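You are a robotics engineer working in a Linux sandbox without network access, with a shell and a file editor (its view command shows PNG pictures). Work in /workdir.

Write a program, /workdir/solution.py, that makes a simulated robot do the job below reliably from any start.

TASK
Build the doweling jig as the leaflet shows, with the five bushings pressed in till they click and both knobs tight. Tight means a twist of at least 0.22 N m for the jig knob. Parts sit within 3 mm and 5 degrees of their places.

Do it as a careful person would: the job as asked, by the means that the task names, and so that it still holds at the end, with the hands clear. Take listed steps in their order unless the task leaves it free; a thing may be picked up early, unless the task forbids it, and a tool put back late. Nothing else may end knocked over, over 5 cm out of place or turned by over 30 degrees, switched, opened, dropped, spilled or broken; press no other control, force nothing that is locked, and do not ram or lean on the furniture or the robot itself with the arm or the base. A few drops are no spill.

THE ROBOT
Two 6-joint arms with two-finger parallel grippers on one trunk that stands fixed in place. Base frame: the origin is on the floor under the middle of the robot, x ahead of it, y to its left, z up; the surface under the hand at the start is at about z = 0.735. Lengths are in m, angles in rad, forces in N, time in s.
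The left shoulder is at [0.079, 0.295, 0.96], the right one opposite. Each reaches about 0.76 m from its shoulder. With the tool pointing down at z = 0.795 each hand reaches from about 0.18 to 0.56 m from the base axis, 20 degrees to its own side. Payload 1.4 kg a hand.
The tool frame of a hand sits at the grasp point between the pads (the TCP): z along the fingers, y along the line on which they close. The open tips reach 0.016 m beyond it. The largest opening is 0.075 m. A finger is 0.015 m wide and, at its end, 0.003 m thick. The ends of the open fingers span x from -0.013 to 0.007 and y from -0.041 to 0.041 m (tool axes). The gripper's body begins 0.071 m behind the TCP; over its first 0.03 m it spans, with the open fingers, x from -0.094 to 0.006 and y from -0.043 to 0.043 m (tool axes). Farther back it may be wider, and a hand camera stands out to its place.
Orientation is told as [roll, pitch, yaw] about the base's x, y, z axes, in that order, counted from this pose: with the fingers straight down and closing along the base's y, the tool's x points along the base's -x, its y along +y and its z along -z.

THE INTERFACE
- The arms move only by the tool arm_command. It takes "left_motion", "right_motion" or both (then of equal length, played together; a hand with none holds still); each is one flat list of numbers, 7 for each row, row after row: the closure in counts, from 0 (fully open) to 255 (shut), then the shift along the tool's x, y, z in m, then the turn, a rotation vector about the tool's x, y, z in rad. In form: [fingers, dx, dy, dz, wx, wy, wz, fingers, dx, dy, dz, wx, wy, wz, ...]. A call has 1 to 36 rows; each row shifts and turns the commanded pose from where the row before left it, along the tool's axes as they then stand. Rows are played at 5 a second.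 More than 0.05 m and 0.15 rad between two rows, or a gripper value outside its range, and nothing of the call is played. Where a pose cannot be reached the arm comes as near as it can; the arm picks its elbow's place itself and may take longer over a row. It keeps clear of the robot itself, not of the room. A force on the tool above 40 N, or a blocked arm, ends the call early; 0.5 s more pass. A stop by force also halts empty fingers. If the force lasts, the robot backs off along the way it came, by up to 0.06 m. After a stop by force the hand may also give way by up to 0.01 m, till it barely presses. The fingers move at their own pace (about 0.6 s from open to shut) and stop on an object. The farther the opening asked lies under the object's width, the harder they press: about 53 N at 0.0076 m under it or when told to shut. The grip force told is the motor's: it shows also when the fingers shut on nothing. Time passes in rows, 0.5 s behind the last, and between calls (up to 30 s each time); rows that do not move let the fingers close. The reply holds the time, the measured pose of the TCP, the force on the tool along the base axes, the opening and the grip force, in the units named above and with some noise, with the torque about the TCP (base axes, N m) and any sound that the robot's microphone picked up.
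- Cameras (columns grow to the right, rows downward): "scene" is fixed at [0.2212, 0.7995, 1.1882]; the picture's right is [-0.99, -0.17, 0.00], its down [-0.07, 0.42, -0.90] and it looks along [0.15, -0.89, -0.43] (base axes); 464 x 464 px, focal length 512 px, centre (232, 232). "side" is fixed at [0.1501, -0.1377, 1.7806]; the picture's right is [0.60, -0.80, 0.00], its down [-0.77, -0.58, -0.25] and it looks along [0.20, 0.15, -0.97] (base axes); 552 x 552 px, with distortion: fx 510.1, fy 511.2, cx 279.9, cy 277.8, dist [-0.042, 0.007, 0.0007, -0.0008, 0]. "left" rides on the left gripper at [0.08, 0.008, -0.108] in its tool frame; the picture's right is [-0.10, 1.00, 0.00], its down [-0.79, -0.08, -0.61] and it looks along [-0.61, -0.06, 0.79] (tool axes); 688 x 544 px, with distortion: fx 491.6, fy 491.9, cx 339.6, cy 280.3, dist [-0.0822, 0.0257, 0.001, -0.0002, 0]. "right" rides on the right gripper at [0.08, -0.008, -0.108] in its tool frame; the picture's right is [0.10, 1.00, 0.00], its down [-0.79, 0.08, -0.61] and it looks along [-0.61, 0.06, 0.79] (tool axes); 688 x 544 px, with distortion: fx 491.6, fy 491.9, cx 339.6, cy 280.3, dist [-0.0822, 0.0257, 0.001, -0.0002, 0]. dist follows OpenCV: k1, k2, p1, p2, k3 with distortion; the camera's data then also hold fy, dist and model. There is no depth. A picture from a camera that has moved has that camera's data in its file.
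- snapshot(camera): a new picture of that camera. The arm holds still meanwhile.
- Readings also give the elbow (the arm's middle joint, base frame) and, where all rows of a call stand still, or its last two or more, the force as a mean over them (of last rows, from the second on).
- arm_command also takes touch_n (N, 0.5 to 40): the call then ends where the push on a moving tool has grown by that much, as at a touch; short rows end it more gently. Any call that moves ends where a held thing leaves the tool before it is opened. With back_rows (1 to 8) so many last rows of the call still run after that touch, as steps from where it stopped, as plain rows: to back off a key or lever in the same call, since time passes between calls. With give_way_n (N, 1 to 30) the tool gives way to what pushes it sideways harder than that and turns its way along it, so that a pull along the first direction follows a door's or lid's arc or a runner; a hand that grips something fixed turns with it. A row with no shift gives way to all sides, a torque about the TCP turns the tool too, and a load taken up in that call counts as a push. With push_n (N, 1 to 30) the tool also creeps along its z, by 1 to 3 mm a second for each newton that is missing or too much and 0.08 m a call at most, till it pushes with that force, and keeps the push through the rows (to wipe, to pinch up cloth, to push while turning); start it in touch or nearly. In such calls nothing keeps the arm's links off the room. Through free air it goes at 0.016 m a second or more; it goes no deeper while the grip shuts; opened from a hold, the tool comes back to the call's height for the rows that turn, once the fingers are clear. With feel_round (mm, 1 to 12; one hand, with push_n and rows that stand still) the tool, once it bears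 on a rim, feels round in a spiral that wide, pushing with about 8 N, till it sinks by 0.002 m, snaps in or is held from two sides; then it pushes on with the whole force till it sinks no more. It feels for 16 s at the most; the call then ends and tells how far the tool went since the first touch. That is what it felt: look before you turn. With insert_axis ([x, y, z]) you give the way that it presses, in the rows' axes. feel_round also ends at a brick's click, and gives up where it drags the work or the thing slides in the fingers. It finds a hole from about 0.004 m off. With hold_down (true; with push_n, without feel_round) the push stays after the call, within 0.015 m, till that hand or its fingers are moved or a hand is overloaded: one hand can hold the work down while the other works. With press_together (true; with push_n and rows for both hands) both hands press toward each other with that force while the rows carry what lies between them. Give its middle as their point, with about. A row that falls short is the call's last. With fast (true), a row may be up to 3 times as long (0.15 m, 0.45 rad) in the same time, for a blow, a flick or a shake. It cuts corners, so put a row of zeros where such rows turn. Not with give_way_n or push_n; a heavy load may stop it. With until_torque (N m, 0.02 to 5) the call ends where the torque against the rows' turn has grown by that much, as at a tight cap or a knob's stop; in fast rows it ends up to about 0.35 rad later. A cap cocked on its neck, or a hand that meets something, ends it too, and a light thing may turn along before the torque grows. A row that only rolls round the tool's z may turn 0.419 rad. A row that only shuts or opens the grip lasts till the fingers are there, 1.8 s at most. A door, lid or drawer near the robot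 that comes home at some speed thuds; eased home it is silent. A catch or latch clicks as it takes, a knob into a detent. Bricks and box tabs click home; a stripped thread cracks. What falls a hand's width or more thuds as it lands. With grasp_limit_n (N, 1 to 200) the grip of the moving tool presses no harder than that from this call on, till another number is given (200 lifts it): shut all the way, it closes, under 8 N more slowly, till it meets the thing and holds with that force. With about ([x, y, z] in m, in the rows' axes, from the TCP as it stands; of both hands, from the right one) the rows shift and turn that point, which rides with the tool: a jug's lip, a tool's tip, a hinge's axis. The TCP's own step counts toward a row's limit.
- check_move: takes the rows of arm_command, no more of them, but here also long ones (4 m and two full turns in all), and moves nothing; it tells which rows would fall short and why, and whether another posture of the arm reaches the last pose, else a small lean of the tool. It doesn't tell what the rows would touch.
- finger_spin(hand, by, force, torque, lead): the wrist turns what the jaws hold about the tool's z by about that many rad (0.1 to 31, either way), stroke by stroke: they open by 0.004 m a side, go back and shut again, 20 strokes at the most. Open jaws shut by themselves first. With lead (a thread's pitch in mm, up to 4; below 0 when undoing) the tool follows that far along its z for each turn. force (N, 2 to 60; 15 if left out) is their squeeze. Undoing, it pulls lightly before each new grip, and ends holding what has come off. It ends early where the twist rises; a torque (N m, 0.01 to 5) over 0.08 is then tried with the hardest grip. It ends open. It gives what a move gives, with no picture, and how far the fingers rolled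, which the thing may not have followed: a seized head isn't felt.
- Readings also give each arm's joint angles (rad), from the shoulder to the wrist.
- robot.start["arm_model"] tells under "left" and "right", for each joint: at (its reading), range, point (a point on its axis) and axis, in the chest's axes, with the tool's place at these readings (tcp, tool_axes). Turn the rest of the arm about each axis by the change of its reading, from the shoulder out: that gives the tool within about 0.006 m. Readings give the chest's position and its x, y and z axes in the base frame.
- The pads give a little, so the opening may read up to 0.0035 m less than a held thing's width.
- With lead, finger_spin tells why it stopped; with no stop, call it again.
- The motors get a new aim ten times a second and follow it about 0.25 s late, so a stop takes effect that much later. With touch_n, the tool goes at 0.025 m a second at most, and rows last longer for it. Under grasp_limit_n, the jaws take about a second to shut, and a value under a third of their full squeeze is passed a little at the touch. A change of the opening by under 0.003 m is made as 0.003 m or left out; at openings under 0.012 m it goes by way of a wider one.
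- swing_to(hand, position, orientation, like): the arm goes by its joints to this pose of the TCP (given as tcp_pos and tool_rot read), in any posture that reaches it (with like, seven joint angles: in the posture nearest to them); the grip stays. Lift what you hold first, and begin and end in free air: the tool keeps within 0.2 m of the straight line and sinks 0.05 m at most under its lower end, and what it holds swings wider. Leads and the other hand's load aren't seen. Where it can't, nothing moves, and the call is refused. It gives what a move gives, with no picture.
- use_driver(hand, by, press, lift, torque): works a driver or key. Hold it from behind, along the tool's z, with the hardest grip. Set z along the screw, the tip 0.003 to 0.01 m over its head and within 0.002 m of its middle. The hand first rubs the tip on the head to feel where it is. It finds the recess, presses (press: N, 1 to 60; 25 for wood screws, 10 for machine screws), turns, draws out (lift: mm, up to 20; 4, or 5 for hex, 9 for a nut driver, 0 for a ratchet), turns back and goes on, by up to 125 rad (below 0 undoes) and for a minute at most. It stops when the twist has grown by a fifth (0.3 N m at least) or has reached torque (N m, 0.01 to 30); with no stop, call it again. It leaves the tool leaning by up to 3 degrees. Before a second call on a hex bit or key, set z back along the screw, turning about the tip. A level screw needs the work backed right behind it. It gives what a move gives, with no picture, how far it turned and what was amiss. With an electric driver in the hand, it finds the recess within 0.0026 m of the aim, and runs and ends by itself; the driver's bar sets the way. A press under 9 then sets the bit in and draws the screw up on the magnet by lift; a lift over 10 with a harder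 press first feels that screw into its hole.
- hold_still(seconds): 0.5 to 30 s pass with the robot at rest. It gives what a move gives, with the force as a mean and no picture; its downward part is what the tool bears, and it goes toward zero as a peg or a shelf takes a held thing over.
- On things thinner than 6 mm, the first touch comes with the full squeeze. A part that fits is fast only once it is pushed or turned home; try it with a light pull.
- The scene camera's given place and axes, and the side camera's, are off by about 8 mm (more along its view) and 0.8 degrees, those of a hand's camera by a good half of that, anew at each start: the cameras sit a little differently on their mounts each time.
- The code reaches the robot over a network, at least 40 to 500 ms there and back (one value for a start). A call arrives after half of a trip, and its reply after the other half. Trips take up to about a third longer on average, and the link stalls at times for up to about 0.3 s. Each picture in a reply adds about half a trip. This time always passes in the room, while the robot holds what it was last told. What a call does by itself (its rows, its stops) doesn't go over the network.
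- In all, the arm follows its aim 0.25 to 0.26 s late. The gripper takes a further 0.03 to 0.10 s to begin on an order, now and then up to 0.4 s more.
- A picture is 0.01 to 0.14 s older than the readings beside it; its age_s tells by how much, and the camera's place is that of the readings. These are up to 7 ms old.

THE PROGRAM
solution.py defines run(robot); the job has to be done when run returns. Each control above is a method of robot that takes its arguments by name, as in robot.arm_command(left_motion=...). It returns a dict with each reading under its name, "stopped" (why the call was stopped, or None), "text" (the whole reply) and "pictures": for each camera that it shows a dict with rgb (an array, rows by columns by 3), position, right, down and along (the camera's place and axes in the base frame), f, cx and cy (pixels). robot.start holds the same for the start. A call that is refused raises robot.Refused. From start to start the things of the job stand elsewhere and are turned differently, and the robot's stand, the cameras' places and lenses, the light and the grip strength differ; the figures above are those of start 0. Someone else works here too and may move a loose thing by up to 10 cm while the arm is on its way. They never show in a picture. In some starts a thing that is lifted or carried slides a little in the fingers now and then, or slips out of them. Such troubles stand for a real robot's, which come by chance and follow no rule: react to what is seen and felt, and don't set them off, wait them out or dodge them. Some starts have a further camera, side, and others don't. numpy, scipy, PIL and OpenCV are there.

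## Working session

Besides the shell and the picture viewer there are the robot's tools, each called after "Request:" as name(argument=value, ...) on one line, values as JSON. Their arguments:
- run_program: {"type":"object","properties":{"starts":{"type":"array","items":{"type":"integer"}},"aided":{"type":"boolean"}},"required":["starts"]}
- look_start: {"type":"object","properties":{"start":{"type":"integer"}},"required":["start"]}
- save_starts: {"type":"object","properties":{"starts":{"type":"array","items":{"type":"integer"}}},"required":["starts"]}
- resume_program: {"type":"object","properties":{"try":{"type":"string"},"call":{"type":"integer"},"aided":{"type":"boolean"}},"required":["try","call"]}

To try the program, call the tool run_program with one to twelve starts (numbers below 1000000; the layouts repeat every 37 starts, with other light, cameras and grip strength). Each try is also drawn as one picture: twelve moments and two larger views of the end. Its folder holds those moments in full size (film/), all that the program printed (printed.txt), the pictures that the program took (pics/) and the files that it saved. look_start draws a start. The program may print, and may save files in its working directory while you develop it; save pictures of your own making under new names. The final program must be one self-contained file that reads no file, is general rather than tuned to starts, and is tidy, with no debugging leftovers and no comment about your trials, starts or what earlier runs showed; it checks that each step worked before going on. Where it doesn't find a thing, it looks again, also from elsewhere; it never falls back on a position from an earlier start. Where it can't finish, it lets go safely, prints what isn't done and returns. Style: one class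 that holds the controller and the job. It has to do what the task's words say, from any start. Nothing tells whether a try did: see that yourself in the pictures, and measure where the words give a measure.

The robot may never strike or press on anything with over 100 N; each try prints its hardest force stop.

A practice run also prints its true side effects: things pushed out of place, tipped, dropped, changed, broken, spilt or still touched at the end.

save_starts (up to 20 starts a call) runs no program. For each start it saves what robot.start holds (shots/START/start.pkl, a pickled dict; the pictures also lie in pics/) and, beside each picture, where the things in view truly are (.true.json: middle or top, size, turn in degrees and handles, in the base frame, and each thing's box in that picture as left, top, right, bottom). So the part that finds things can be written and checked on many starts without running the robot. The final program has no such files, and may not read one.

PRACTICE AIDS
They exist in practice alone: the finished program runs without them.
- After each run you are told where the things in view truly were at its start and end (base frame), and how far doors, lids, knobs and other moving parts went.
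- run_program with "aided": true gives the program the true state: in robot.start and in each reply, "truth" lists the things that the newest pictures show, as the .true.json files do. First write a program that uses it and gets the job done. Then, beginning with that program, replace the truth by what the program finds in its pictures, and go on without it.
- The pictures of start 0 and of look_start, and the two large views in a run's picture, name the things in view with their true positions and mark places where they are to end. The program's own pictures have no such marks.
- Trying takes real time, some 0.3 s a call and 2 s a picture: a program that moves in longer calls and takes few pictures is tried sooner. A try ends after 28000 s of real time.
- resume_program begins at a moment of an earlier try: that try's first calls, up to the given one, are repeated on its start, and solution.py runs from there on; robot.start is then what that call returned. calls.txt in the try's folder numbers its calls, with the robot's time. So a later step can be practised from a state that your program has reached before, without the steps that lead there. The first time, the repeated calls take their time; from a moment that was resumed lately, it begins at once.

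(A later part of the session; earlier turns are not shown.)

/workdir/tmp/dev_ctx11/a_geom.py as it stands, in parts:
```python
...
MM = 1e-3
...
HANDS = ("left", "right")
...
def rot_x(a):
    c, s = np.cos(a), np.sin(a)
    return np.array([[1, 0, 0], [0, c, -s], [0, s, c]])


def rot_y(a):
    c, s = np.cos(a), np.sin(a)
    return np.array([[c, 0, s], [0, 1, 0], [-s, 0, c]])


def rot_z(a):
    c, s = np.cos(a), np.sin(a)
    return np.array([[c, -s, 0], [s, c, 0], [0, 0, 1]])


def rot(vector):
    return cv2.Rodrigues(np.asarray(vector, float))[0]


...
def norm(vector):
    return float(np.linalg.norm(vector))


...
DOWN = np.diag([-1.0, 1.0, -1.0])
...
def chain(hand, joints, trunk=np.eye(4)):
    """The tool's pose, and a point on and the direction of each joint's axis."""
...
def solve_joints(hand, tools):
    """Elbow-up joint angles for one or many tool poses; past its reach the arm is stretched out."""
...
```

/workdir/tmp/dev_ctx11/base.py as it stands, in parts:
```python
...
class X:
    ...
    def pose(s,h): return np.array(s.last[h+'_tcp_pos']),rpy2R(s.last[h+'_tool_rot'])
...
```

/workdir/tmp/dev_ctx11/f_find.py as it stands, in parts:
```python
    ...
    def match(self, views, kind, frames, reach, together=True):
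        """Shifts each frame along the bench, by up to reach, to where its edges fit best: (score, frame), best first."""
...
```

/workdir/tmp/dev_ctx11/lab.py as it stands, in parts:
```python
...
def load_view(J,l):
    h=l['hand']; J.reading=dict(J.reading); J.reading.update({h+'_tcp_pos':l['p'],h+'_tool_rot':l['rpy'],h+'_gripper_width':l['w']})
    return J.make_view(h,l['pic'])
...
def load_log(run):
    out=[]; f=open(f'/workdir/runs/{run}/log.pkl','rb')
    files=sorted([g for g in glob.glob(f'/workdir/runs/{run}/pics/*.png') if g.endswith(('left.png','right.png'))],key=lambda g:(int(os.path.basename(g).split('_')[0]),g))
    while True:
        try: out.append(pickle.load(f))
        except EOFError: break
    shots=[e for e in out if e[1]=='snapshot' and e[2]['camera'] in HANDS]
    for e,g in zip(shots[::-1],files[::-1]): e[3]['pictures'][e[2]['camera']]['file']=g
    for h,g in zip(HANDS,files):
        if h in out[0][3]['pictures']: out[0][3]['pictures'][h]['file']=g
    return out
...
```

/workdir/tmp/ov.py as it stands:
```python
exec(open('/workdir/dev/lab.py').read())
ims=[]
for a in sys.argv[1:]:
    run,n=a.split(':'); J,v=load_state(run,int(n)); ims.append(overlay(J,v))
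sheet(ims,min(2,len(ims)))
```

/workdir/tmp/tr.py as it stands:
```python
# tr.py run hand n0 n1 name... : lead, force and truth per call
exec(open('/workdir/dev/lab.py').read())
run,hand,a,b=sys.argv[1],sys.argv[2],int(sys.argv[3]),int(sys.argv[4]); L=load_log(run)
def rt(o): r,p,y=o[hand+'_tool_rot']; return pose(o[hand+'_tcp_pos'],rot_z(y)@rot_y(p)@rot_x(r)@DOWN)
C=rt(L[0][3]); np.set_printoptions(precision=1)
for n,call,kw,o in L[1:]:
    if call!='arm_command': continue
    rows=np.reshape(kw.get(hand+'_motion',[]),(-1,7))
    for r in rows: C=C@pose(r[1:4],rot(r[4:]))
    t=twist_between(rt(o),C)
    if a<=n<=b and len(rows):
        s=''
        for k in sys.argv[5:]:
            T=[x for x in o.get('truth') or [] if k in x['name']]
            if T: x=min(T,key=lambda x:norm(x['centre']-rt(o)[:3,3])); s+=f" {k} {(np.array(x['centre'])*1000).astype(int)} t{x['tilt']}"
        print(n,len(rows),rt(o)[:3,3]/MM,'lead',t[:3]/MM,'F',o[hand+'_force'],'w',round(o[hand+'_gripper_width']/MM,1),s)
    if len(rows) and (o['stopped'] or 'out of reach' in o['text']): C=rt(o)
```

```bash
cd /workdir; export OMP_NUM_THREADS=1; for k in fence bar stop; do echo $k; grep -h "refind $k" runs/0{19,20,21,22,23}_*/notes.txt | awk '{print $5}' | sort -n | tr '\n' ' '; echo; done; python3 tmp/ov.py 023_start47:98 023_start47:113; grep -v "sight \(spacer\|stop\|bed\)" runs/023_start47/notes.txt | sed -n '126,140p' | cut -c1-230; python3 tmp/tr.py 023_start47 right 333 346 "guide bar" | cut -c1-200
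```

```text
fence
-0.22 -0.01 0.19 0.37 0.41 0.5 0.53 0.69 0.72 0.72 0.73 0.74 0.77 0.78 0.79 0.82 0.83 0.83 0.84 0.85 0.85 0.87 0.89 0.9 0.91 0.95 0.97 0.97 0.98 0.99 1.01 1.03 1.04 1.07 1.11 1.13 1.13 1.15 1.15 1.17 1.21 1.22 1.26 1.28 1.3 1.31 1.32 1.32 1.4 1.49 
bar
-1.0 -1.0 -1.0 0.1 0.2 0.28 0.32 0.39 0.64 0.67 0.7 0.71 0.74 0.79 0.93 0.94 0.96 0.96 0.99 1.0 1.01 1.02 1.02 1.03 1.05 1.05 1.05 1.05 1.06 1.07 1.08 1.08 1.09 1.1 1.1 1.1 1.1 1.1 1.12 1.12 1.12 1.13 1.13 1.17 1.17 1.17 1.17 1.2 1.21 1.21 1.22 1.22 1.22 1.27 1.36 1.56 
stop
-1.0 -1.0 -1.0 0.96 0.98 1.01 1.03 1.03 1.04 1.05 1.06 1.1 1.17 1.18 1.18 1.19 1.19 1.19 1.19 1.21 1.21 1.21 1.21 1.21 1.26 1.27 1.28 1.28 1.3 1.3 1.31 1.31 1.33 1.34 1.34 1.34 1.35 1.36 1.36 1.4 1.53 1.55 
[345 562s]   sight bar 0.92 in tool [ 0.51  0.02 -0.2 ] [ 0.06 -0.46  0.11]
[346 564s] MISHAP something is in the way of the right hand
[350 567s]   sight bar 0.92 in tool [ 0.42  0.03 -0.2 ] [ 0.02 -0.95  0.08]
[351 569s] MISHAP something is in the way of the right hand
[355 572s]   sight bar 0.92 in tool [ 0.34  0.04 -0.13] [ 0.02 -1.3   0.03]
[356 574s] MISHAP something is in the way of the right hand
[360 577s]   sight bar 0.92 in tool [ 0.25  0.03 -0.13] [ 0.06 -1.8   0.01]
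[361 579s] MISHAP something is in the way of the right hand
[365 582s]   sight bar 0.92 in tool [ 0.2   0.03 -0.05] [ 0.08 -1.96 -0.  ]
[366 583s] MISHAP something is in the way of the right hand
[370 587s]   sight bar 0.92 in tool [ 0.21  0.02 -0.09] [ 0.07 -2.07 -0.  ]
[371 588s] MISHAP something is in the way of the right hand
[375 592s]   sight bar 0.92 in tool [ 0.21  0.03 -0.08] [ 0.06 -2.14 -0.01]
[376 593s] MISHAP something is in the way of the right hand
[380 597s]   sight bar 0.92 in tool [ 0.17  0.03 -0.04] [ 0.09 -2.34 -0.01]
333 3 [ 303.9 -156.8  802. ] lead [-0.1 -0.7  2.9] F [0.0, -0.2, -1.4] w 37.4  guide bar [ 307 -167  793] t1
334 20 [ 527.4 -210.2  836.5] lead [ -9.  -2. -30.] F [-2.8, 1.0, 9.1] w 37.4  guide bar [ 542 -215  829] t79
335 6 [ 529.1 -213.7  838.8] lead [-24.6  -1.3 -91.7] F [-8.7, -1.6, 24.1] w 37.4  guide bar [ 545 -219  838] t86
336 5 [ 530.3 -211.6  834.7] lead [-10.  -4. -26.] F [-0.1, -0.5, 6.7] w 37.4  guide bar [ 547 -217  829] t85
337 2 [ 530.3 -211.5  835.7] lead [ -9.1  -2.1 -31.2] F [-0.9, -0.7, 9.2] w 37.4  guide bar [ 547 -217  830] t86
338 3 [ 527.3 -212.8  834.9] lead [-3.7 -0.6 -0.2] F [1.3, 1.1, -3.6] w 37.4  guide bar [ 543 -217  825] t81
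339 21 [ 299.2 -159.4  770.2] lead [-4.  -1.5 -0.4] F [-0.4, 0.3, -1.6] w 37.4  guide bar [ 302 -170  763] t4
341 2 [ 287.5 -165.8  756.4] lead [-2.6 -0.3  1. ] F [-0.1, -0.4, -0.7] w 37.4  guide bar [ 290 -175  750] t9
342 2 [ 285.6 -165.2  753.6] lead [-13.3  -7.7  -9. ] F [-0.7, -0.4, 7.7] w 37.4  guide bar [ 289 -175  748] t10
343 3 [ 275.3 -174.7  771.8] lead [-0.8  1.7  3.2] F [-0.1, 1.0, -1.4] w 37.4  guide bar [ 277 -183  765] t13
344 3 [ 298.6 -159.6  767.4] lead [-3.5 -0.6  1.9] F [0.3, 0.4, -1.9] w 37.4  guide bar [ 301 -170  760] t5
346 2 [ 288.1 -164.4  754.9] lead [-4.  -1.9 -0.2] F [-1.3, -0.9, -0.6] w 37.4  guide bar [ 291 -173  748] t9grep: runs/019_*/notes.txt: No such file or directory
grep: runs/020_*/notes.txt: No such file or directory
grep: runs/019_*/notes.txt: No such file or directory
grep: runs/020_*/notes.txt: No such file or directory
grep: runs/019_*/notes.txt: No such file or directory
grep: runs/020_*/notes.txt: No such file or directory
```

View /workdir/tmp/m.png

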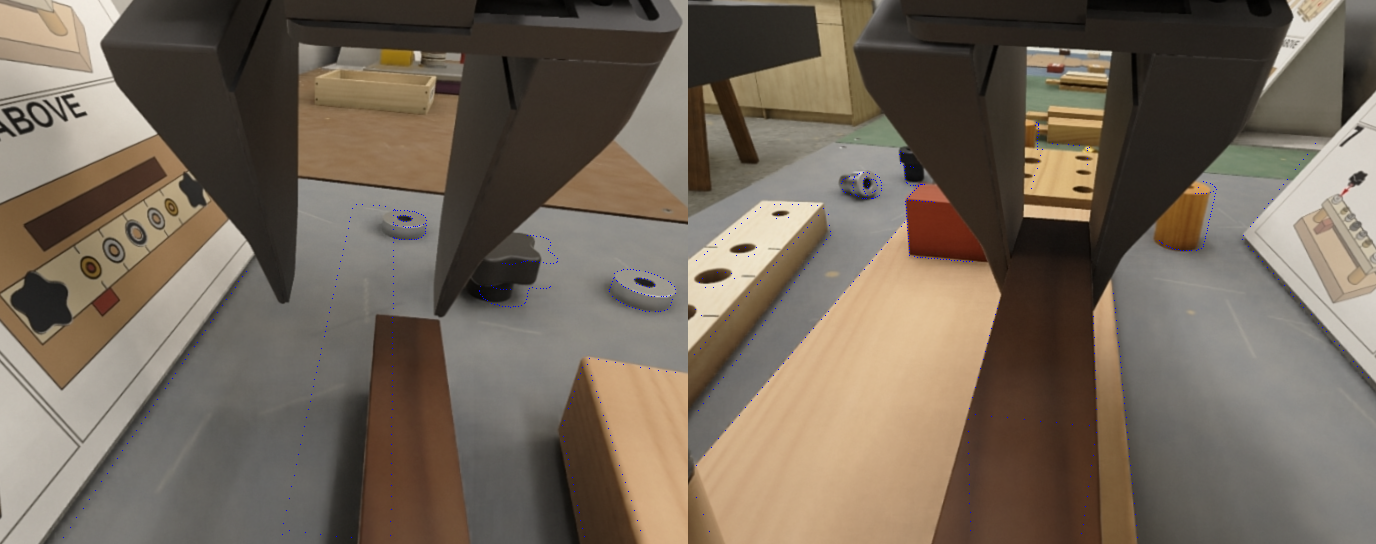

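```bash
cd /workdir; export OMP_NUM_THREADS=1; cat tmp/tr.py; cat > tmp/resets.py <<'E'
exec(open('/workdir/dev/lab.py').read())
import re,collections
C=collections.Counter(); ex={}
def rt(o,h):
    r,p,y=o[h+'_tool_rot']; return pose(o[h+'_tcp_pos'],rot_z(y)@rot_y(p)@rot_x(r)@DOWN)
for d in sorted(glob.glob('runs/0*')):
    run=os.path.basename(d)
    if run<'017' or not os.path.exists(d+'/log.pkl'): continue
    try: L=load_log(run)
    except Exception: continue
    cmd={h:rt(L[0][3],h) for h in HANDS}; big=[]
    for n,name,kw,o in L[1:]:
        if name!='arm_command': continue
        for l in o['text'].split('\n'):
            if not re.match(r'(t:|left_|right_|chest|left joints|right joints|stops so far|heard)',l): k=re.sub(r'-?\d+(\.\d+)?','#',l); k=re.sub(r'(#, )+','',k); k=re.sub('left hand|right hand','H',k); C[k]+=1; ex[k]=(run,n)
        for h in HANDS:
            if h+'_motion' in kw:
                for row in np.reshape(kw[h+'_motion'],(-1,7)): cmd[h]=cmd[h]@pose(row[1:4],rot(row[4:]))
                if o['stopped'] or 'out of reach' in o['text']: cmd[h]=rt(o,h)
                ld=norm((cmd[h]-rt(o,h))[:3,3]); f=norm(o[h+'_force'])
                if ld>0.022 and f<7 and len(kw[h+'_motion'])<36*7 and not kw.get('fast'): big.append(f'{n}{h[0]}:{ld/MM:.0f}')
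    if big: print(run,len(big),' '.join(big[:12]))
for k,c in C.most_common(): print(c,ex[k],k[:420])
E
python3 tmp/resets.py
```

```text
# tr.py run hand n0 n1 name... : lead, force and truth per call
exec(open('/workdir/dev/lab.py').read())
run,hand,a,b=sys.argv[1],sys.argv[2],int(sys.argv[3]),int(sys.argv[4]); L=load_log(run)
def rt(o): r,p,y=o[hand+'_tool_rot']; return pose(o[hand+'_tcp_pos'],rot_z(y)@rot_y(p)@rot_x(r)@DOWN)
C=rt(L[0][3]); np.set_printoptions(precision=1)
for n,call,kw,o in L[1:]:
    if call!='arm_command': continue
    rows=np.reshape(kw.get(hand+'_motion',[]),(-1,7))
    for r in rows: C=C@pose(r[1:4],rot(r[4:]))
    t=twist_between(rt(o),C)
    if a<=n<=b and len(rows):
        s=''
        for k in sys.argv[5:]:
            T=[x for x in o.get('truth') or [] if k in x['name']]
            if T: x=min(T,key=lambda x:norm(x['centre']-rt(o)[:3,3])); s+=f" {k} {(np.array(x['centre'])*1000).astype(int)} t{x['tilt']}"
        print(n,len(rows),rt(o)[:3,3]/MM,'lead',t[:3]/MM,'F',o[hand+'_force'],'w',round(o[hand+'_gripper_width']/MM,1),s)
    if len(rows) and (o['stopped'] or 'out of reach' in o['text']): C=rt(o)
017_start0 1 419r:22
017_start1 3 243l:22 396l:22 401l:24
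017_start20 1 401l:34
018_start14 18 528l:28 530l:37 531l:41 532l:43 533l:43 534l:27 535l:30 536l:32 537l:34 538l:37 539l:34 540l:37
018_start2 3 333l:37 436r:31 483r:27
018_start5 2 433r:30 516r:26
018_start9 2 232l:27 288r:27
019_start10 2 831r:24 835r:23
019_start12 2 502l:30 539l:35
019_start16 23 435l:26 437l:37 443l:50 444l:50 445l:36 446l:38 447l:41 448l:43 450l:48 482l:29 483l:36 484l:41
019_start18 1 266r:40
019_start19 15 99r:22 100r:22 105r:22 108r:22 109r:22 289r:26 380r:24 769r:22 770r:22 771r:23 774r:23 775r:23
019_start21 3 399r:28 442r:24 494r:24
019_start22 1 678r:23
019_start4 15 255l:25 257l:23 260l:23 261l:26 263l:27 265l:28 266l:29 267l:29 270l:28 271l:26 273l:25 313l:26
019_start7 3 509r:25 697r:22 758r:24
021_start18 2 510r:24 523r:32
021_start19 2 469r:24 480r:26
021_start23 1 339r:29
021_start4 1 347r:26
022_start24 1 147l:23
022_start25 1 324r:26
022_start26 4 233l:35 270l:39 428r:29 529r:25
022_start28 4 296r:25 334r:25 437r:25 488r:24
022_start31 2 406r:23 509r:22
022_start34 1 403r:23
022_start38 2 738r:31 758r:37
022_start40 3 28r:32 73r:26 144r:25
022_start48 1 242r:22
022_start64 1 393r:27
023_start27 4 130r:25 243r:30 333r:31 393r:28
023_start3 6 104l:23 107l:25 110l:25 113l:25 120l:26 123l:26
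023_start47 1 336r:28
023_start49 1 85r:26
023_start51 1 221r:22
023_start55 4 160r:23 367r:29 476r:34 526r:25
023_start71 1 471r:36
023_start77 1 184r:30
52 ('023_start65', 865) stopped in row # (H): the torque grew by the amount asked; the commanded pose is now the measured one
29 ('023_start55', 774) H out of reach, approached as far as the arm can: row # (row #: joint # at its end (# is at the shoulder); short by # m and # rad)
19 ('023_start51', 221) the right forearm leant on something, up to # N
10 ('023_start71', 294) stopped in row # (H): the held thing left the tool; the commanded pose is now the measured one
10 ('022_start38', 319) stopped in row # (H): the force on the tool passed its limit at # N (the readings are from after the stop); the commanded pose is now the measured one
10 ('023_start50', 234) H out of reach, approached as far as the arm can: row # (row #: the arm would meet the robot's body; short by # m and # rad)
3 ('022_start38', 317) H out of reach, approached as far as the arm can: row # (row #: the arm is stretched; short by # m and # rad)
3 ('023_start49', 86) the right wrist leant on something, up to # N
2 ('017_start20', 141) H out of reach, approached as far as the arm can: row # (row #: the arm can't take that pose from this posture; short by # m and # rad)
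1 ('018_start14', 667) stopped in row # (H): the arm was blocked (hand on something outside); the commanded pose is now the measured one
```

```bash
cd /workdir; export OMP_NUM_THREADS=1; grep -H "leant" runs/0*/notes.txt runs/0*/printed.txt | cut -c1-200; for n in 130 243 333 393; do python3 tmp/tr.py 023_start27 right $((n-2)) $((n+2)); echo; done; python3 tmp/tr.py 023_start3 left 100 126; python3 tmp/tr.py 018_start14 left 524 534;  python3 tmp/tr.py 019_start16 left 432 452
```

```text
runs/023_start45/notes.txt:[223 379s]   ! arm_command None ['the right forearm leant on something, up to 4 N']
runs/023_start49/notes.txt:[84 167s]   ! arm_command None ['the right wrist leant on something, up to 11 N']
runs/023_start49/notes.txt:[85 168s]   ! arm_command None ['the right wrist leant on something, up to 12 N']
runs/023_start49/notes.txt:[86 170s]   ! arm_command None ['the right wrist leant on something, up to 7 N']
runs/023_start51/notes.txt:[220 362s]   ! arm_command None ['the right forearm leant on something, up to 5 N']
runs/023_start51/notes.txt:[221 363s]   ! arm_command None ['the right forearm leant on something, up to 4 N']
runs/019_start10/printed.txt:[812 1285s]   ! arm_command None ['the right forearm leant on something, up to 4 N']
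runs/019_start10/printed.txt:[813 1286s]   ! arm_command None ['the right forearm leant on something, up to 5 N']
runs/019_start10/printed.txt:[814 1287s]   ! arm_command None ['the right forearm leant on something, up to 8 N']
runs/019_start10/printed.txt:[815 1288s]   ! arm_command None ['the right forearm leant on something, up to 9 N']
runs/019_start10/printed.txt:[816 1290s]   ! arm_command None ['the right forearm leant on something, up to 19 N']
runs/019_start10/printed.txt:[817 1292s]   ! arm_command None ['the right forearm leant on something, up to 27 N']
runs/019_start10/printed.txt:[818 1293s]   ! arm_command None ['the right forearm leant on something, up to 26 N']
runs/019_start10/printed.txt:[819 1295s]   ! arm_command None ['the right forearm leant on something, up to 5 N']
runs/019_start10/printed.txt:[829 1331s]   ! arm_command None ['the right forearm leant on something, up to 4 N']
runs/019_start10/printed.txt:[831 1333s]   ! arm_command None ['the right forearm leant on something, up to 10 N']
runs/019_start10/printed.txt:[832 1334s]   ! arm_command None ['the right forearm leant on something, up to 10 N']
runs/019_start10/printed.txt:[834 1350s]   ! arm_command None ['the right forearm leant on something, up to 7 N']
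runs/019_start10/printed.txt:[835 1352s]   ! arm_command None ['the right forearm leant on something, up to 14 N']
runs/019_start10/printed.txt:[837 1354s]   ! arm_command None ['the right forearm leant on something, up to 29 N']
runs/019_start10/printed.txt:[838 1355s]   ! arm_command None ['the right forearm leant on something, up to 28 N']
runs/019_start10/printed.txt:[839 1356s]   ! arm_command None ['the right forearm leant on something, up to 5 N']
128 11 [ 506.2 -351.9  858.8] lead [ -7.6   3.7 -11.9] F [-0.2, -1.3, 3.0] w 26.9 
129 11 [ 506.1 -355.1  858.8] lead [ -5.8  -4.3 -12.6] F [-3.0, 0.6, 3.2] w 26.9 
130 11 [ 504.6 -354.4  851.9] lead [-20.5  -1.  -14.6] F [3.1, 0.0, -0.2] w 26.9 
131 2 [ 506.1 -354.2  847.8] lead [-0.2 -0.9 -2.6] F [0.5, 0.9, 0.2] w 26.9 
132 2 [ 505.7 -354.2  841.3] lead [ 0.6 -1.  -2.2] F [1.0, 0.3, -0.8] w 26.9 

241 3 [ 529.5 -210.   861.6] lead [-0.5  2.1 -4.7] F [0.6, 0.1, 0.9] w 0.0 
242 5 [ 529.  -209.1  854.5] lead [-0.3  2.2 -6.8] F [1.0, 0.1, 3.6] w 0.0 
243 3 [ 528.7 -210.9  852.9] lead [-13.   -5.6 -26.2] F [-0.3, 0.0, 6.6] w 0.0 
244 4 [ 528.2 -211.2  850.9] lead [-27.2 -12.9 -50.5] F [0.3, -0.2, 14.4] w 0.0 
245 3 [ 527.7 -211.5  848.6] lead [-38.8 -18.4 -66.8] F [1.0, 0.2, 20.0] w 0.0 

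331 4 [ 522.6 -274.4  860.8] lead [-1.4  2.7 -4.2] F [0.2, 0.2, 0.9] w 0.0 
332 4 [ 522.3 -274.   854.7] lead [-2.3  3.  -6.3] F [1.3, -0.5, 2.8] w 0.0 
333 3 [ 521.5 -276.7  852.8] lead [-15.7  -4.3 -26.1] F [-0.5, 1.0, 5.8] w 0.0 
334 4 [ 520.8 -277.7  850.7] lead [-33.  -10.4 -50.1] F [0.1, -0.7, 14.0] w 0.0 
335 3 [ 519.7 -278.5  849.3] lead [-46.5 -14.9 -66.8] F [0.9, 0.2, 18.6] w 0.0 

391 2 [ 516.9 -305.   859.6] lead [ 0.2  2.9 -2.8] F [0.1, 0.0, 0.1] w 0.0 
392 4 [ 517.7 -304.4  854.4] lead [ 0.4  2.7 -3.8] F [-0.7, 0.5, 1.3] w 0.0 
393 3 [ 516.7 -305.7  853. ] lead [-14.   -3.2 -24.4] F [0.8, -0.9, 6.1] w 0.0 
394 3 [ 516.4 -306.8  851. ] lead [-29.9  -6.5 -46.7] F [-0.1, 0.3, 13.6] w 0.0 
395 3 [ 515.6 -307.6  849.7] lead [-42.2  -9.  -62.6] F [-1.0, 0.4, 18.6] w 0.0 

100 2 [581.2   7.9 854.6] lead [-0.6 -1.5  5.2] F [2.2, -0.6, -0.8] w 28.7 
101 2 [580.8   7.7 850.9] lead [ 0.2 -1.1  2.9] F [2.3, -0.3, -0.7] w 28.7 
102 2 [581.2   7.7 849.4] lead [-0.1 -1.2 -1.5] F [0.5, -0.3, 1.3] w 28.7 
103 11 [580.2   6.2 848. ] lead [-14.3   0.  -11.4] F [2.6, -1.9, -0.1] w 28.7 
104 11 [582.   10.3 844.7] lead [-15.1  10.3 -14.2] F [3.8, -3.3, -0.6] w 28.7 
105 2 [581.5   8.6 843.8] lead [ 0.3 -1.2 -0.9] F [-1.6, 0.8, -0.4] w 28.7 
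106 11 [580.1   6.1 843.1] lead [-11.2  -1.  -10.4] F [1.8, 1.4, -0.8] w 28.7 
107 11 [580.7   8.2 840.1] lead [-16.8  10.6 -15.4] F [3.3, -1.8, 0.1] w 28.7 
108 2 [581.5   7.2 839.4] lead [-0.2 -0.7 -1.4] F [-3.6, 2.6, 0.6] w 28.7 
109 11 [580.1   6.  838.7] lead [-8.2 -2.7 -8.8] F [1.6, 0.9, -0.1] w 28.7 
110 11 [580.3   7.1 835.4] lead [-18.6   7.9 -15.3] F [4.7, -2.8, 0.8] w 28.7 
111 2 [581.8   8.3 836.3] lead [-0.8 -2.7 -2.7] F [-0.5, 0.4, -0.6] w 28.7 
112 11 [580.4   6.5 836.3] lead [-5.4 -2.1 -8.2] F [-0.2, 1.7, 0.0] w 28.7 
113 11 [579.8   6.3 834.4] lead [-18.6   5.1 -15.9] F [4.3, -1.2, 0.4] w 28.7 
114 2 [581.    6.8 833.9] lead [-0.2 -1.4 -2.7] F [-2.2, 1.0, 0.7] w 28.7 
115 11 [580.6   6.8 831.5] lead [-3.6 -0.8 -5.1] F [-1.5, 1.1, -0.6] w 28.7 
116 2 [581.2   6.9 827.2] lead [-0.2 -1.3  1.5] F [1.4, -0.7, 0.4] w 28.7 
117 11 [582.   10.  823.3] lead [-11.7   9.5  -9.8] F [3.3, -2.6, -1.1] w 28.7 
118 2 [582.1   8.7 823.9] lead [-0.1 -1.5 -1.8] F [1.8, -0.7, 0.1] w 28.7 
119 11 [580.1   5.9 823.2] lead [-12.5   0.2 -11.2] F [3.0, -0.4, 1.3] w 28.7 
120 11 [581.3   9.  821.4] lead [-16.2  11.3 -16.2] F [3.9, -2.1, -0.1] w 28.7 
121 2 [581.6   7.8 819.6] lead [ 0.2 -1.1 -1.5] F [-1.7, 0.4, 0.4] w 28.7 
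122 11 [580.1   5.4 819.9] lead [ -9.8  -1.4 -10.4] F [0.9, 1.0, -0.3] w 28.7 
123 11 [580.9   7.9 816.7] lead [-18.6   9.  -15.5] F [4.4, -1.6, 0.5] w 28.7 
124 2 [581.5   7.2 815.8] lead [ 0.1 -1.3 -1. ] F [-2.0, 2.4, -0.1] w 28.7 
125 11 [580.3   5.6 812.9] lead [-7.  -2.1 -5.6] F [-3.9, 3.5, 1.2] w 28.7 
126 2 [580.9   6.4 811.5] lead [ 0.4 -1.3  0.6] F [1.5, -0.5, 0.6] w 28.7 
524 3 [ 413.2 -118.9  875.1] lead [ 0.9  4.4 -6.1] F [-0.9, -1.4, 1.1] w 18.4 
526 2 [ 416.7 -119.6  874. ] lead [  0.4   8.1 -12.6] F [1.0, -4.0, 1.1] w 18.4 
527 2 [ 417.3 -119.4  873.1] lead [ -0.8  11.7 -18.3] F [-0.8, -1.5, 2.1] w 18.4 
528 2 [ 417.4 -119.4  872.6] lead [ -2.   15.3 -23.5] F [-0.7, -1.6, 3.2] w 18.4 
530 2 [ 417.9 -119.4  872.4] lead [ -4.5  18.8 -31. ] F [-0.2, -2.9, 4.9] w 18.4 
531 2 [ 417.4 -119.1  871.2] lead [ -6.4  22.  -34.3] F [-0.8, -0.2, 4.8] w 18.4 
532 2 [ 417.5 -119.1  871.6] lead [ -8.5  22.3 -35.9] F [0.6, -2.6, 4.0] w 18.4 
533 2 [ 417.4 -119.2  871.6] lead [ -8.9  22.4 -35.5] F [-0.5, -3.5, 4.7] w 18.4 
534 33 [ 422.1 -114.3  863.6] lead [ -5.8   9.8 -24.5] F [1.0, -0.8, 3.3] w 18.4 
432 2 [ 362.  -166.2  889.7] lead [ -2.5   0.3 -10.9] F [-0.2, 1.7, 0.2] w 18.1 
433 2 [ 361.7 -166.6  889.3] lead [ -3.1   1.2 -14.8] F [-0.9, 3.1, 2.4] w 18.1 
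435 2 [ 360.5 -167.4  888.7] lead [ -4.6  -0.9 -25.6] F [-0.1, 2.1, 3.7] w 18.1 
437 2 [ 360.  -168.8  887.4] lead [ -6.1  -2.2 -36.6] F [-0.2, 2.9, 5.2] w 18.1 
438 2 [ 360.1 -169.3  886.5] lead [ -7.7  -2.8 -43.7] F [-0.7, 3.5, 7.1] w 18.1 
439 2 [ 360.5 -169.6  886.3] lead [ -9.7  -3.2 -48.4] F [-1.3, 2.2, 8.1] w 18.1 
440 2 [ 359.8 -170.   886.4] lead [-11.   -3.2 -48.7] F [-0.9, 0.9, 8.1] w 18.1 
441 33 [ 362.6 -172.9  886.2] lead [ -8.    0.1 -45.4] F [-0.9, -0.1, 7.0] w 18.1 
442 2 [ 361.2 -172.5  886. ] lead [-10.7   2.6 -48.4] F [0.4, -0.9, 7.1] w 18.1 
443 2 [ 359.8 -171.8  885.9] lead [-11.7   4.1 -48.5] F [1.5, -0.9, 5.9] w 18.1 
444 2 [ 358.2 -170.9  885.7] lead [-11.4   3.9 -48.4] F [1.4, 1.7, 5.6] w 18.1 
445 33 [ 356.8 -180.3  875.5] lead [ -3.3   6.3 -35.4] F [-1.8, -1.9, 5.0] w 18.1 
446 2 [ 357.1 -180.5  875.5] lead [ -1.9   5.  -37.7] F [-0.9, -0.5, 5.5] w 18.1 
447 2 [ 358.2 -180.9  875.7] lead [ -1.6   5.2 -40.4] F [-0.9, 1.3, 5.3] w 18.1 
448 2 [ 359.7 -181.3  875.2] lead [ -2.9   5.2 -42.5] F [-1.9, 1.7, 6.2] w 18.1 
449 2 [ 359.6 -181.6  875.4] lead [ -4.    5.1 -45.4] F [-0.4, -2.1, 7.3] w 18.1 
450 2 [ 359.8 -181.6  874.9] lead [ -5.3   4.8 -47.6] F [-1.4, 3.1, 5.9] w 18.1 
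451 4 [ 359.7 -180.4  877.6] lead [ 0.1 -1.2 -2.7] F [0.7, 2.5, -0.2] w 18.1 
452 3 [ 352.8 -179.   879.6] lead [5.8 8.1 2.2] F [0.1, -2.3, -0.8] w 18.1 
```

```bash
cd /workdir; export OMP_NUM_THREADS=1; cat > tmp/lean.py <<'E'
exec(open('/workdir/dev/lab.py').read())
for d in sorted(glob.glob('runs/0*')):
    run=os.path.basename(d)
    if run<'017' or not os.path.exists(d+'/log.pkl'): continue
    try: L=load_log(run)
    except Exception: continue
    for i,(n,name,kw,o) in enumerate(L[1:]):
        for l in o.get('text','').split('\n'):
            if 'leant' in l:
                h='right' if 'right' in l else 'left'; q=np.delete(o[h+'_joint angles'],2); T,P,D=chain(h,solve_joints(h,pose(o[h+'_tcp_pos'],rot_z(o[h+'_tool_rot'][2])@rot_y(o[h+'_tool_rot'][1])@rot_x(o[h+'_tool_rot'][0])@DOWN)))
                oh='left' if h=='right' else 'right'
                print(run,n,l[4:],'rows',len(kw[h+'_motion'])//7,'tcp',T[:3,3],'z',T[:3,2],'q',solve_joints(h,T),'j4',P[3],'j5',P[4],'other',o[oh+'_tcp_pos'])
E
python3 tmp/lean.py; grep -n "^\[8[01][0-9] " runs/019_start10/printed.txt | grep -v sight | cut -c1-200 | head -30
```

```text
019_start10 812 right forearm leant on something, up to 4 N rows 3 tcp [ 0.25 -0.19  0.76] z [-0.36 -0.02 -0.93] q [ 0.4   0.67  0.49 -0.81  0.12 -0.26] j4 [ 0.37 -0.17  0.97] j5 [ 0.35 -0.18  0.9 ] other [0.2312, 0.4237, 0.9906]
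019_start10 813 right forearm leant on something, up to 5 N rows 2 tcp [ 0.25 -0.19  0.76] z [-0.36 -0.02 -0.93] q [ 0.4   0.67  0.49 -0.81  0.12 -0.26] j4 [ 0.37 -0.17  0.97] j5 [ 0.35 -0.18  0.9 ] other [0.2312, 0.4237, 0.9906]
019_start10 814 right forearm leant on something, up to 8 N rows 2 tcp [ 0.25 -0.19  0.76] z [-0.36 -0.02 -0.93] q [ 0.4   0.67  0.5  -0.81  0.12 -0.26] j4 [ 0.37 -0.17  0.97] j5 [ 0.35 -0.18  0.9 ] other [0.2312, 0.4237, 0.9906]
019_start10 815 right forearm leant on something, up to 9 N rows 2 tcp [ 0.25 -0.19  0.76] z [-0.36 -0.02 -0.93] q [ 0.4   0.67  0.49 -0.81  0.12 -0.26] j4 [ 0.37 -0.17  0.97] j5 [ 0.35 -0.18  0.9 ] other [0.2312, 0.4237, 0.9906]
019_start10 816 right forearm leant on something, up to 19 N rows 5 tcp [ 0.25 -0.19  0.76] z [-0.36 -0.02 -0.93] q [ 0.4   0.67  0.49 -0.81  0.12 -0.27] j4 [ 0.37 -0.17  0.97] j5 [ 0.35 -0.18  0.9 ] other [0.2312, 0.4237, 0.9906]
019_start10 817 right forearm leant on something, up to 27 N rows 5 tcp [ 0.25 -0.19  0.76] z [-0.37 -0.02 -0.93] q [ 0.4   0.68  0.49 -0.81  0.12 -0.27] j4 [ 0.37 -0.17  0.96] j5 [ 0.35 -0.18  0.89] other [0.2312, 0.4237, 0.9906]
019_start10 818 right forearm leant on something, up to 26 N rows 3 tcp [ 0.25 -0.19  0.76] z [-0.36 -0.02 -0.93] q [ 0.4   0.67  0.49 -0.8   0.12 -0.26] j4 [ 0.37 -0.17  0.97] j5 [ 0.35 -0.18  0.9 ] other [0.2312, 0.4237, 0.9906]
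019_start10 819 right forearm leant on something, up to 5 N rows 3 tcp [ 0.24 -0.19  0.78] z [-0.37 -0.03 -0.93] q [ 0.4   0.59  0.48 -0.71  0.12 -0.26] j4 [ 0.37 -0.17  0.99] j5 [ 0.35 -0.18  0.92] other [0.2312, 0.4237, 0.9906]
019_start10 829 right forearm leant on something, up to 4 N rows 3 tcp [ 0.25 -0.19  0.78] z [-0.5   0.11 -0.86] q [ 0.27  0.74  0.37 -0.61  0.24 -0.36] j4 [ 0.41 -0.2   0.96] j5 [ 0.37 -0.21  0.9 ] other [0.2312, 0.4237, 0.9906]
019_start10 831 right forearm leant on something, up to 10 N rows 2 tcp [ 0.26 -0.19  0.77] z [-0.5   0.11 -0.86] q [ 0.27  0.74  0.37 -0.63  0.24 -0.35] j4 [ 0.41 -0.2   0.96] j5 [ 0.38 -0.21  0.9 ] other [0.2312, 0.4237, 0.9906]
019_start10 832 right forearm leant on something, up to 10 N rows 3 tcp [ 0.26 -0.19  0.78] z [-0.49  0.11 -0.86] q [ 0.27  0.74  0.37 -0.63  0.24 -0.36] j4 [ 0.41 -0.2   0.96] j5 [ 0.38 -0.21  0.9 ] other [0.2312, 0.4237, 0.9906]
019_start10 834 right forearm leant on something, up to 7 N rows 9 tcp [ 0.24 -0.18  0.79] z [-0.5  -0.18 -0.85] q [ 0.49  0.76  0.27 -0.47  0.07 -0.1 ] j4 [ 0.39 -0.12  0.97] j5 [ 0.36 -0.14  0.91] other [0.2312, 0.4236, 0.9906]
019_start10 835 right forearm leant on something, up to 14 N rows 3 tcp [ 0.24 -0.18  0.79] z [-0.5  -0.19 -0.85] q [ 0.49  0.76  0.27 -0.47  0.07 -0.09] j4 [ 0.39 -0.12  0.97] j5 [ 0.36 -0.14  0.91] other [0.2312, 0.4237, 0.9906]
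019_start10 837 right forearm leant on something, up to 29 N rows 3 tcp [ 0.24 -0.18  0.79] z [-0.51 -0.2  -0.84] q [ 0.49  0.78  0.26 -0.47  0.07 -0.09] j4 [ 0.4  -0.12  0.97] j5 [ 0.36 -0.14  0.9 ] other [0.2312, 0.4236, 0.9906]
019_start10 838 right forearm leant on something, up to 28 N rows 4 tcp [ 0.24 -0.18  0.8 ] z [-0.51 -0.2  -0.84] q [ 0.49  0.76  0.25 -0.44  0.07 -0.09] j4 [ 0.4  -0.12  0.97] j5 [ 0.36 -0.14  0.91] other [0.2312, 0.4236, 0.9906]
019_start10 839 right forearm leant on something, up to 5 N rows 3 tcp [ 0.24 -0.19  0.82] z [-0.51 -0.19 -0.84] q [ 0.49  0.71  0.25 -0.38  0.07 -0.09] j4 [ 0.4  -0.12  1.  ] j5 [ 0.36 -0.14  0.93] other [0.2312, 0.4237, 0.9906]
023_start45 223 right forearm leant on something, up to 4 N rows 3 tcp [ 0.4  -0.41  0.78] z [ 0.3  -0.92 -0.26] q [ 0.17  0.88  0.61 -1.97 -1.27  0.44] j4 [ 0.36 -0.25  0.89] j5 [ 0.39 -0.24  0.82] other [0.2521, 0.4206, 0.9865]
023_start49 84 right wrist leant on something, up to 11 N rows 4 tcp [ 0.46 -0.28  0.77] z [ 0.48 -0.71 -0.51] q [ 0.4   0.82  0.32 -1.44 -1.    0.02] j4 [ 0.4  -0.15  0.94] j5 [ 0.42 -0.15  0.87] other [0.2354, 0.4246, 0.9896]
023_start49 85 right wrist leant on something, up to 12 N rows 2 tcp [ 0.47 -0.28  0.77] z [ 0.49 -0.71 -0.51] q [ 0.41  0.85  0.3  -1.46 -1.01  0.02] j4 [ 0.4  -0.15  0.94] j5 [ 0.42 -0.14  0.87] other [0.2354, 0.4245, 0.9896]
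023_start49 86 right wrist leant on something, up to 7 N rows 3 tcp [ 0.47 -0.28  0.77] z [ 0.49 -0.71 -0.51] q [ 0.4   0.84  0.3  -1.46 -1.    0.01] j4 [ 0.4  -0.15  0.94] j5 [ 0.43 -0.14  0.87] other [0.2354, 0.4246, 0.9896]
023_start51 220 right forearm leant on something, up to 5 N rows 3 tcp [0.33 0.15 0.76] z [-0.45  0.84 -0.31] q [ 0.72  1.28 -0.36 -1.51  1.19 -0.61] j4 [0.41 0.01 0.88] j5 [0.44 0.03 0.82] other [0.2458, 0.4235, 0.9875]
023_start51 221 right forearm leant on something, up to 4 N rows 2 tcp [0.33 0.15 0.78] z [-0.48  0.83 -0.27] q [ 0.72  1.28 -0.38 -1.49  1.24 -0.62] j4 [0.42 0.01 0.88] j5 [0.45 0.04 0.82] other [0.2458, 0.4235, 0.9875]
371:[802 1270s]   press 8 [-1.3, -1.2, 6.1] [-0.   -0.22 -0.59] lean 0
372:[803 1272s]   press 16 [-0.6, -0.6, 14.3] [ 0.2   0.14 -2.37] lean 0
373:[804 1273s]   press 22 [0.3, -1.1, 18.0] [ 0.49 -0.46 -3.34] lean 0
374:[805 1274s]   ! arm_command None ['heard: snap']
375:[805 1274s]   press 27 [-1.2, 0.2, 22.9] [ 0.04 -0.38 -5.08] lean 0
376:[806 1276s] == checkpoint small bushing
377:[806 1276s] plan small bushing right cost 3.5 stage False lean 24>55 roll 0 aslant 0 1s
379:[809 1281s]   refind small bushing 1.06 TRUE [0.233, -0.198, 0.743] y132.0 t79
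380:[812 1285s]   ! arm_command None ['the right forearm leant on something, up to 4 N']
381:[813 1286s]   ! arm_command None ['the right forearm leant on something, up to 5 N']
382:[814 1287s]   ! arm_command None ['the right forearm leant on something, up to 8 N']
383:[815 1288s]   ! arm_command None ['the right forearm leant on something, up to 9 N']
384:[816 1290s]   ! arm_command None ['the right forearm leant on something, up to 19 N']
385:[817 1292s]   ! arm_command None ['the right forearm leant on something, up to 27 N']
386:[817 1292s]   picked small bushing width 25.0/17 0.0
388:[817 1292s] MISHAP the hand did not get to the small bushing
389:[818 1293s]   ! arm_command None ['the right forearm leant on something, up to 26 N']
390:[819 1295s]   ! arm_command None ['the right forearm leant on something, up to 5 N']
391:[819 1295s] plan small bushing right cost 3.8 stage [ 0.3  -0.08] lean 4>75 roll 0 aslant 0 10s
```

```bash
cd /workdir; grep -v "sight \(spacer\|stop\|bed\)" runs/023_start49/notes.txt | awk '/checkpoint bar/{f=1} f' | cut -c1-200 | head -70; echo;  grep -v "sight \(spacer\|stop\|bed\)" runs/023_start50/notes.txt | awk '/checkpoint bar/{f=1} f' | cut -c1-200 | head -60
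```

```text
[215 368s] == checkpoint bar
[215 368s] plan bar right cost 0.1 stage False lean 5>5 roll 0 aslant 0 0s
[218 374s]   sight bar 0.97 in tool [ 0.41 -0.13 -1.03] [ 0.02  0.09 -0.21]
[218 374s]   refind bar 0.94 TRUE [0.264, -0.04, 0.745] y-104.0 t0
[222 381s]   picked bar width 37.6/38 57.3
[222 381s] TOPPLE bar 0.00441063596124335 [0.4  0.13 0.77]
[227 392s] TOPPLED TRUE [0.387, 0.139, 0.754] y-108.0 t90
[227 392s] MISHAP test: toppled the bar
[233 406s]   look_at [0.4  0.13 0.73] 0.2 ['left']
[233 406s]   sight bar 0.91 in tool [-0.04  0.09 -0.16] [-0.08  0.    0.3 ]
[233 406s]   found bar 0.97 [372.7  116.79 753.97]
[233 406s] plan bar right cost 9.1 stage [ 0.3  -0.22] lean 30>90 roll 0 aslant 0 2s
[237 422s]   sight bar 0.92 in tool [-1.25  0.02  0.29] [ 0.06 -0.17 -0.02]
[237 422s]   refind bar 1.02 TRUE [0.387, 0.139, 0.754] y-108.0 t90
[245 433s]   picked bar width 19.8/20 57.1
[247 440s]   sight bar 0.87 in tool [ 0.26  0.33 -0.62] [ 0.05  0.3  -0.22]
[250 444s]   feed 2 calls from [ 1.38 -0.52  8.03] [-0.02 -0.39 -0.3 ] to [-1.47  0.52  1.  ] [-0.9, 1.0, -1.7] TRUE [0.299, -0.209, 0.867] y-36.0 t90
[250 444s]    track bar bias [0. 0.] 6.2 1.0
[253 448s] plan bar right cost 4.6 stage [ 0.29 -0.14] lean 60>30 roll 0 aslant 0 4s
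[254 456s]   ! arm_command None ["right hand out of reach, approached as far as the arm can: row 19 (row 19: the arm would meet the robot's body; short by 0.005 m and 0.105 rad)"]
[257 462s]   refind bar 0.1 TRUE [0.303, -0.168, 0.745] y154.0 t180
[257 462s]   picked bar width 59.8/38 0.1
[257 462s] MISHAP the bar is not where it was
[260 465s]   look_at [ 0.3  -0.22  0.73] 0.2 ['right']
[260 465s]   sight bar 0.71 in tool [-0.35 -0.25 -0.1 ] [ 0.24 -0.02 -0.03]
[260 465s]   found bar 0.78 [ 265.79 -164.19  734.97]
[260 465s] plan bar right cost 0.4 stage False lean 5>5 roll 0 aslant 0 0s
[263 476s]   sight bar 0.67 in tool [ 0.77 -0.04 -0.6 ] [-0.02  0.11 -0.04]
[263 476s]   refind bar 0.74 TRUE [0.303, -0.168, 0.745] y154.0 t180
[263 476s]   picked bar width 59.8/38 0.0
[263 476s] MISHAP the bar lies the other way up
[265 479s] plan bar right cost 12.5 stage [0.34 0.12] lean 30>150 roll 0 aslant 0 2s
[268 485s]   refind bar 0.64 TRUE [0.303, -0.168, 0.745] y154.0 t180
[268 485s]   picked bar width 59.8/38 0.0
[268 485s] MISHAP the bar does not end where it did
[273 491s]   look_at [ 0.27 -0.16  0.73] 0.2 ['right']
[273 491s]   sight bar 0.98 in tool [-0.19  0.19  0.25] [0.   0.11 0.23]
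[273 491s]   found bar 1.12 [ 292.84 -175.94  734.9 ]
[273 491s] plan bar right cost 0.3 stage False lean 5>5 roll 0 aslant 0 0s
[276 496s]   sight bar 0.96 in tool [ 0.35  0.03 -0.55] [-0.02  0.21  0.07]
[276 496s]   refind bar 1.12 TRUE [0.303, -0.168, 0.745] y154.0 t180
[276 496s]   picked bar width 59.8/38 0.1
[276 496s] MISHAP the bar lies the other way up
[278 499s] plan_push 45.52518242768246 right [ 0.01 -0.05  0.  ] TRUE [0.303, -0.168, 0.745] y154.0 t180
[281 526s]   sight bar 0.93 in tool [ 0.14 -0.03  0.02] [-0.24 -0.07  0.07]
[281 526s]   refind bar 0.93 TRUE [0.303, -0.168, 0.745] y154.0 t180
[287 538s] MISHAP no hand could bring the bar from where it lay
[292 543s]   look_at [ 0.3  -0.22  0.73] 0.2 ['right']
[292 543s]   sight bar 0.72 in tool [ 0.11 -0.03  0.05] [ 0.08  0.02 -0.4 ]
[292 543s]   found bar 0.67 [ 265.98 -162.54  734.99]
[292 543s] plan bar right cost 2.5 stage False lean 5>5 roll 0 aslant 0 0s
[295 554s]   sight bar 0.65 in tool [ 0.23 -0.04 -0.29] [-0.03  0.08  0.16]
[295 554s]   refind bar 0.79 TRUE [0.303, -0.168, 0.745] y154.0 t180
[295 554s]   picked bar width 60.0/38 0.1
[295 554s] MISHAP the bar lies the other way up
[297 557s] plan bar right cost 14.3 stage [0.34 0.12] lean 30>150 roll 0 aslant 0 2s
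[300 563s]   refind bar 0.7 TRUE [0.303, -0.168, 0.745] y154.0 t180
[300 563s]   picked bar width 60.0/38 0.1
[300 563s] MISHAP the bar does not end where it did
[305 569s]   look_at [ 0.27 -0.16  0.73] 0.2 ['right']
[305 569s]   sight bar 0.99 in tool [ 0.07 -0.12  0.4 ] [ 0.14  0.07 -0.32]
[305 569s]   found bar 1.16 [ 293.14 -175.97  734.89]
[305 569s] plan bar right cost 2.0 stage False lean 5>5 roll 0 aslant 0 0s
[308 578s]   sight bar 0.97 in tool [-0.09 -0.05  0.08] [-0.01 -0.07  0.1 ]
[308 578s]   refind bar 1.13 TRUE [0.303, -0.168, 0.745] y154.0 t180
[308 578s]   picked bar width 60.0/38 0.1
[308 578s] MISHAP the bar lies the other way up
[310 581s] plan_push 45.512188928424486 right [ 0.01 -0.05  0.  ] TRUE [0.303, -0.168, 0.745] y154.0 t180
[313 608s]   refind bar 1.13 TRUE [0.303, -0.168, 0.745] y154.0 t180
[318 618s] MISHAP no hand could bring the bar from where it lay

[214 350s] == checkpoint bar
[214 350s] plan bar right cost 0.1 stage False lean 5>5 roll 0 aslant 0 1s
[217 355s]   sight bar 0.97 in tool [ 0.16  0.14 -0.31] [0.02 0.01 0.14]
[217 355s]   refind bar 1.05 TRUE [0.362, -0.127, 0.745] y-98.0 t0
[224 365s]   picked bar width 37.6/38 51.0
[224 365s] TOPPLE bar 0.012237811623603528 [ 0.41 -0.08  0.77]
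[226 372s]   ! arm_command None ["right hand out of reach, approached as far as the arm can: row 2 (row 2: the arm would meet the robot's body; short by 0.011 m and 0.0 rad)"]
[227 373s]   ! arm_command None ["right hand out of reach, approached as far as the arm can: row 1 (row 1: the arm would meet the robot's body; short by 0.008 m and 0.0 rad)"]
[228 374s]   ! arm_command None ["right hand out of reach, approached as far as the arm can: row 1 (row 1: the arm would meet the robot's body; short by 0.008 m and 0.017 rad)"]
[229 375s]   ! arm_command None ["right hand out of reach, approached as far as the arm can: row 1 (row 1: the arm would meet the robot's body; short by 0.009 m and 0.017 rad)"]
[230 376s]   ! arm_command None ["right hand out of reach, approached as far as the arm can: row 1 (row 1: the arm would meet the robot's body; short by 0.008 m and 0.017 rad)"]
[231 377s]   ! arm_command None ["right hand out of reach, approached as far as the arm can: row 1 (row 1: the arm would meet the robot's body; short by 0.008 m and 0.017 rad)"]
[232 378s]   ! arm_command None ["right hand out of reach, approached as far as the arm can: row 1 (row 1: the arm would meet the robot's body; short by 0.009 m and 0.017 rad)"]
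[233 378s]   ! arm_command None ["right hand out of reach, approached as far as the arm can: row 1 (row 1: the arm would meet the robot's body; short by 0.008 m and 0.017 rad)"]
[234 379s]   ! arm_command None ["right hand out of reach, approached as far as the arm can: row 1 (row 1: the arm would meet the robot's body; short by 0.009 m and 0.017 rad)"]
[237 382s] TOPPLED TRUE [0.392, -0.081, 0.819] y-105.0 t74
[237 382s] MISHAP test: toppled the bar
[242 389s]   look_at [ 0.41 -0.08  0.73] 0.2 ['right']
[242 389s]   sight bar 0.95 in tool [ 0.22 -0.   -0.27] [ 0.11 -0.22 -0.56]
[242 389s]   found bar 1.06 [378.54 -77.7  735.14]
[242 389s] plan bar right cost 0.1 stage False lean 5>5 roll 0 aslant 0 0s
[245 398s]   sight bar 0.97 in tool [-0.24  0.16  0.46] [-0.02  0.08  0.05]
[245 398s]   refind bar 1.21 TRUE [0.375, -0.08, 0.745] y-99.0 t180
[245 398s]   picked bar width 59.6/38 0.1
[245 398s] MISHAP the bar lies the other way up
[247 401s] plan bar right cost 10.2 stage [0.31 0.05] lean 30>150 roll 0 aslant 0 1s
[250 405s]   sight bar 0.95 in tool [-0.19  0.38  0.29] [-0.1  -0.02 -0.11]
[250 405s]   refind bar 1.27 TRUE [0.375, -0.08, 0.745] y-99.0 t180
[256 413s]   picked bar width 37.6/38 50.7
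[258 419s]   sight bar 0.92 in tool [-0.31  0.44  0.12] [-0.11  0.19 -0.13]
[261 424s]   feed 2 calls from [1.14 0.02 7.26] [ 0.09 -0.16 -0.32] to [-1.16  0.99  0.27] [0.9, 0.0, -1.5] TRUE [0.301, 0.053, 0.866] y-105.0 t90
[261 424s]    track bar bias [0. 0.] 2.7 0.3
[264 427s] plan bar left cost 10.4 stage False lean 30>60 roll 0 aslant 0 8s
[268 440s]   sight bar 0.78 in tool [ 1.31 -0.22 -2.74] [-0.06  0.35 -1.01]
[268 440s]   refind bar 0.96 TRUE [0.305, 0.054, 0.865] y30.0 t90
[274 448s]   picked bar width 37.6/38 50.7
[276 455s] MISHAP something is in the way of the left hand
[280 463s]   sight bar 0.49 in tool [-0.87 -0.04 -0.16] [ 0.04 -0.67 -0.04]
[280 463s]   sight bar 0.86 in tool [-8.77  0.38  3.56] [-0.19 -4.8   0.19]
[280 463s]   SLID [-8.77  0.38  3.56] [-0.19 -4.8   0.19] TRUE [0.306, 0.049, 0.889] y112.0 t94
[285 470s]   feed 4 calls from [-0.64 -0.01  9.8 ] [-0.42 -0.41 -0.09] to [ 0.96 -1.32  0.22] [0.2, 0.5, 1.0] TRUE [0.307, 0.052, 0.865] y172.0 t90
[285 470s]    track bar bias [0. 0.] 6.1 6.0 2.2 0.2
[288 473s] plan bar left cost 10.4 stage False lean 30>60 roll 0 aslant 0 3s
[291 478s]   sight bar 0.79 in tool [-0.21 -0.2   0.04] [0.17 0.13 0.15]
[291 478s]   refind bar 1.56 TRUE [0.308, 0.052, 0.865] y-61.0 t90
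[296 486s]   picked bar width 37.6/38 51.0
[298 492s]   sight bar 0.74 in tool [ 0.33 -0.46 -0.36] [ 0.14  0.07 -0.05]
[298 492s]   sight bar 0.75 in tool [ 0.54 -0.5  -0.56] [0.23 0.16 0.11]
[300 494s]   sight bar 0.84 in tool [ 0.07 -0.3  -0.73] [ 0.14 -0.3  -0.05]
[305 500s]   sight bar 0.75 in tool [ 0.17 -0.37 -0.31] [0.11 0.02 0.  ]
[314 513s]   feed 7 calls from [ 0.19  0.28 37.58] [ 0.27  0.26 -0.06] to [-0.56 -1.37 -0.55] [-2.3, 0.1, -0.3] TRUE [0.474, -0.14, 0.818] y84.0 t1
[314 513s]    track bar bias [0. 0.] 37.0 36.5 S(2.6,2.6)25.5 20.7 12.4 7.6 -0.2
[317 516s]   sight bar 0.77 in tool [0.37 0.11 0.78] [-0.03 -0.07  0.03]
```

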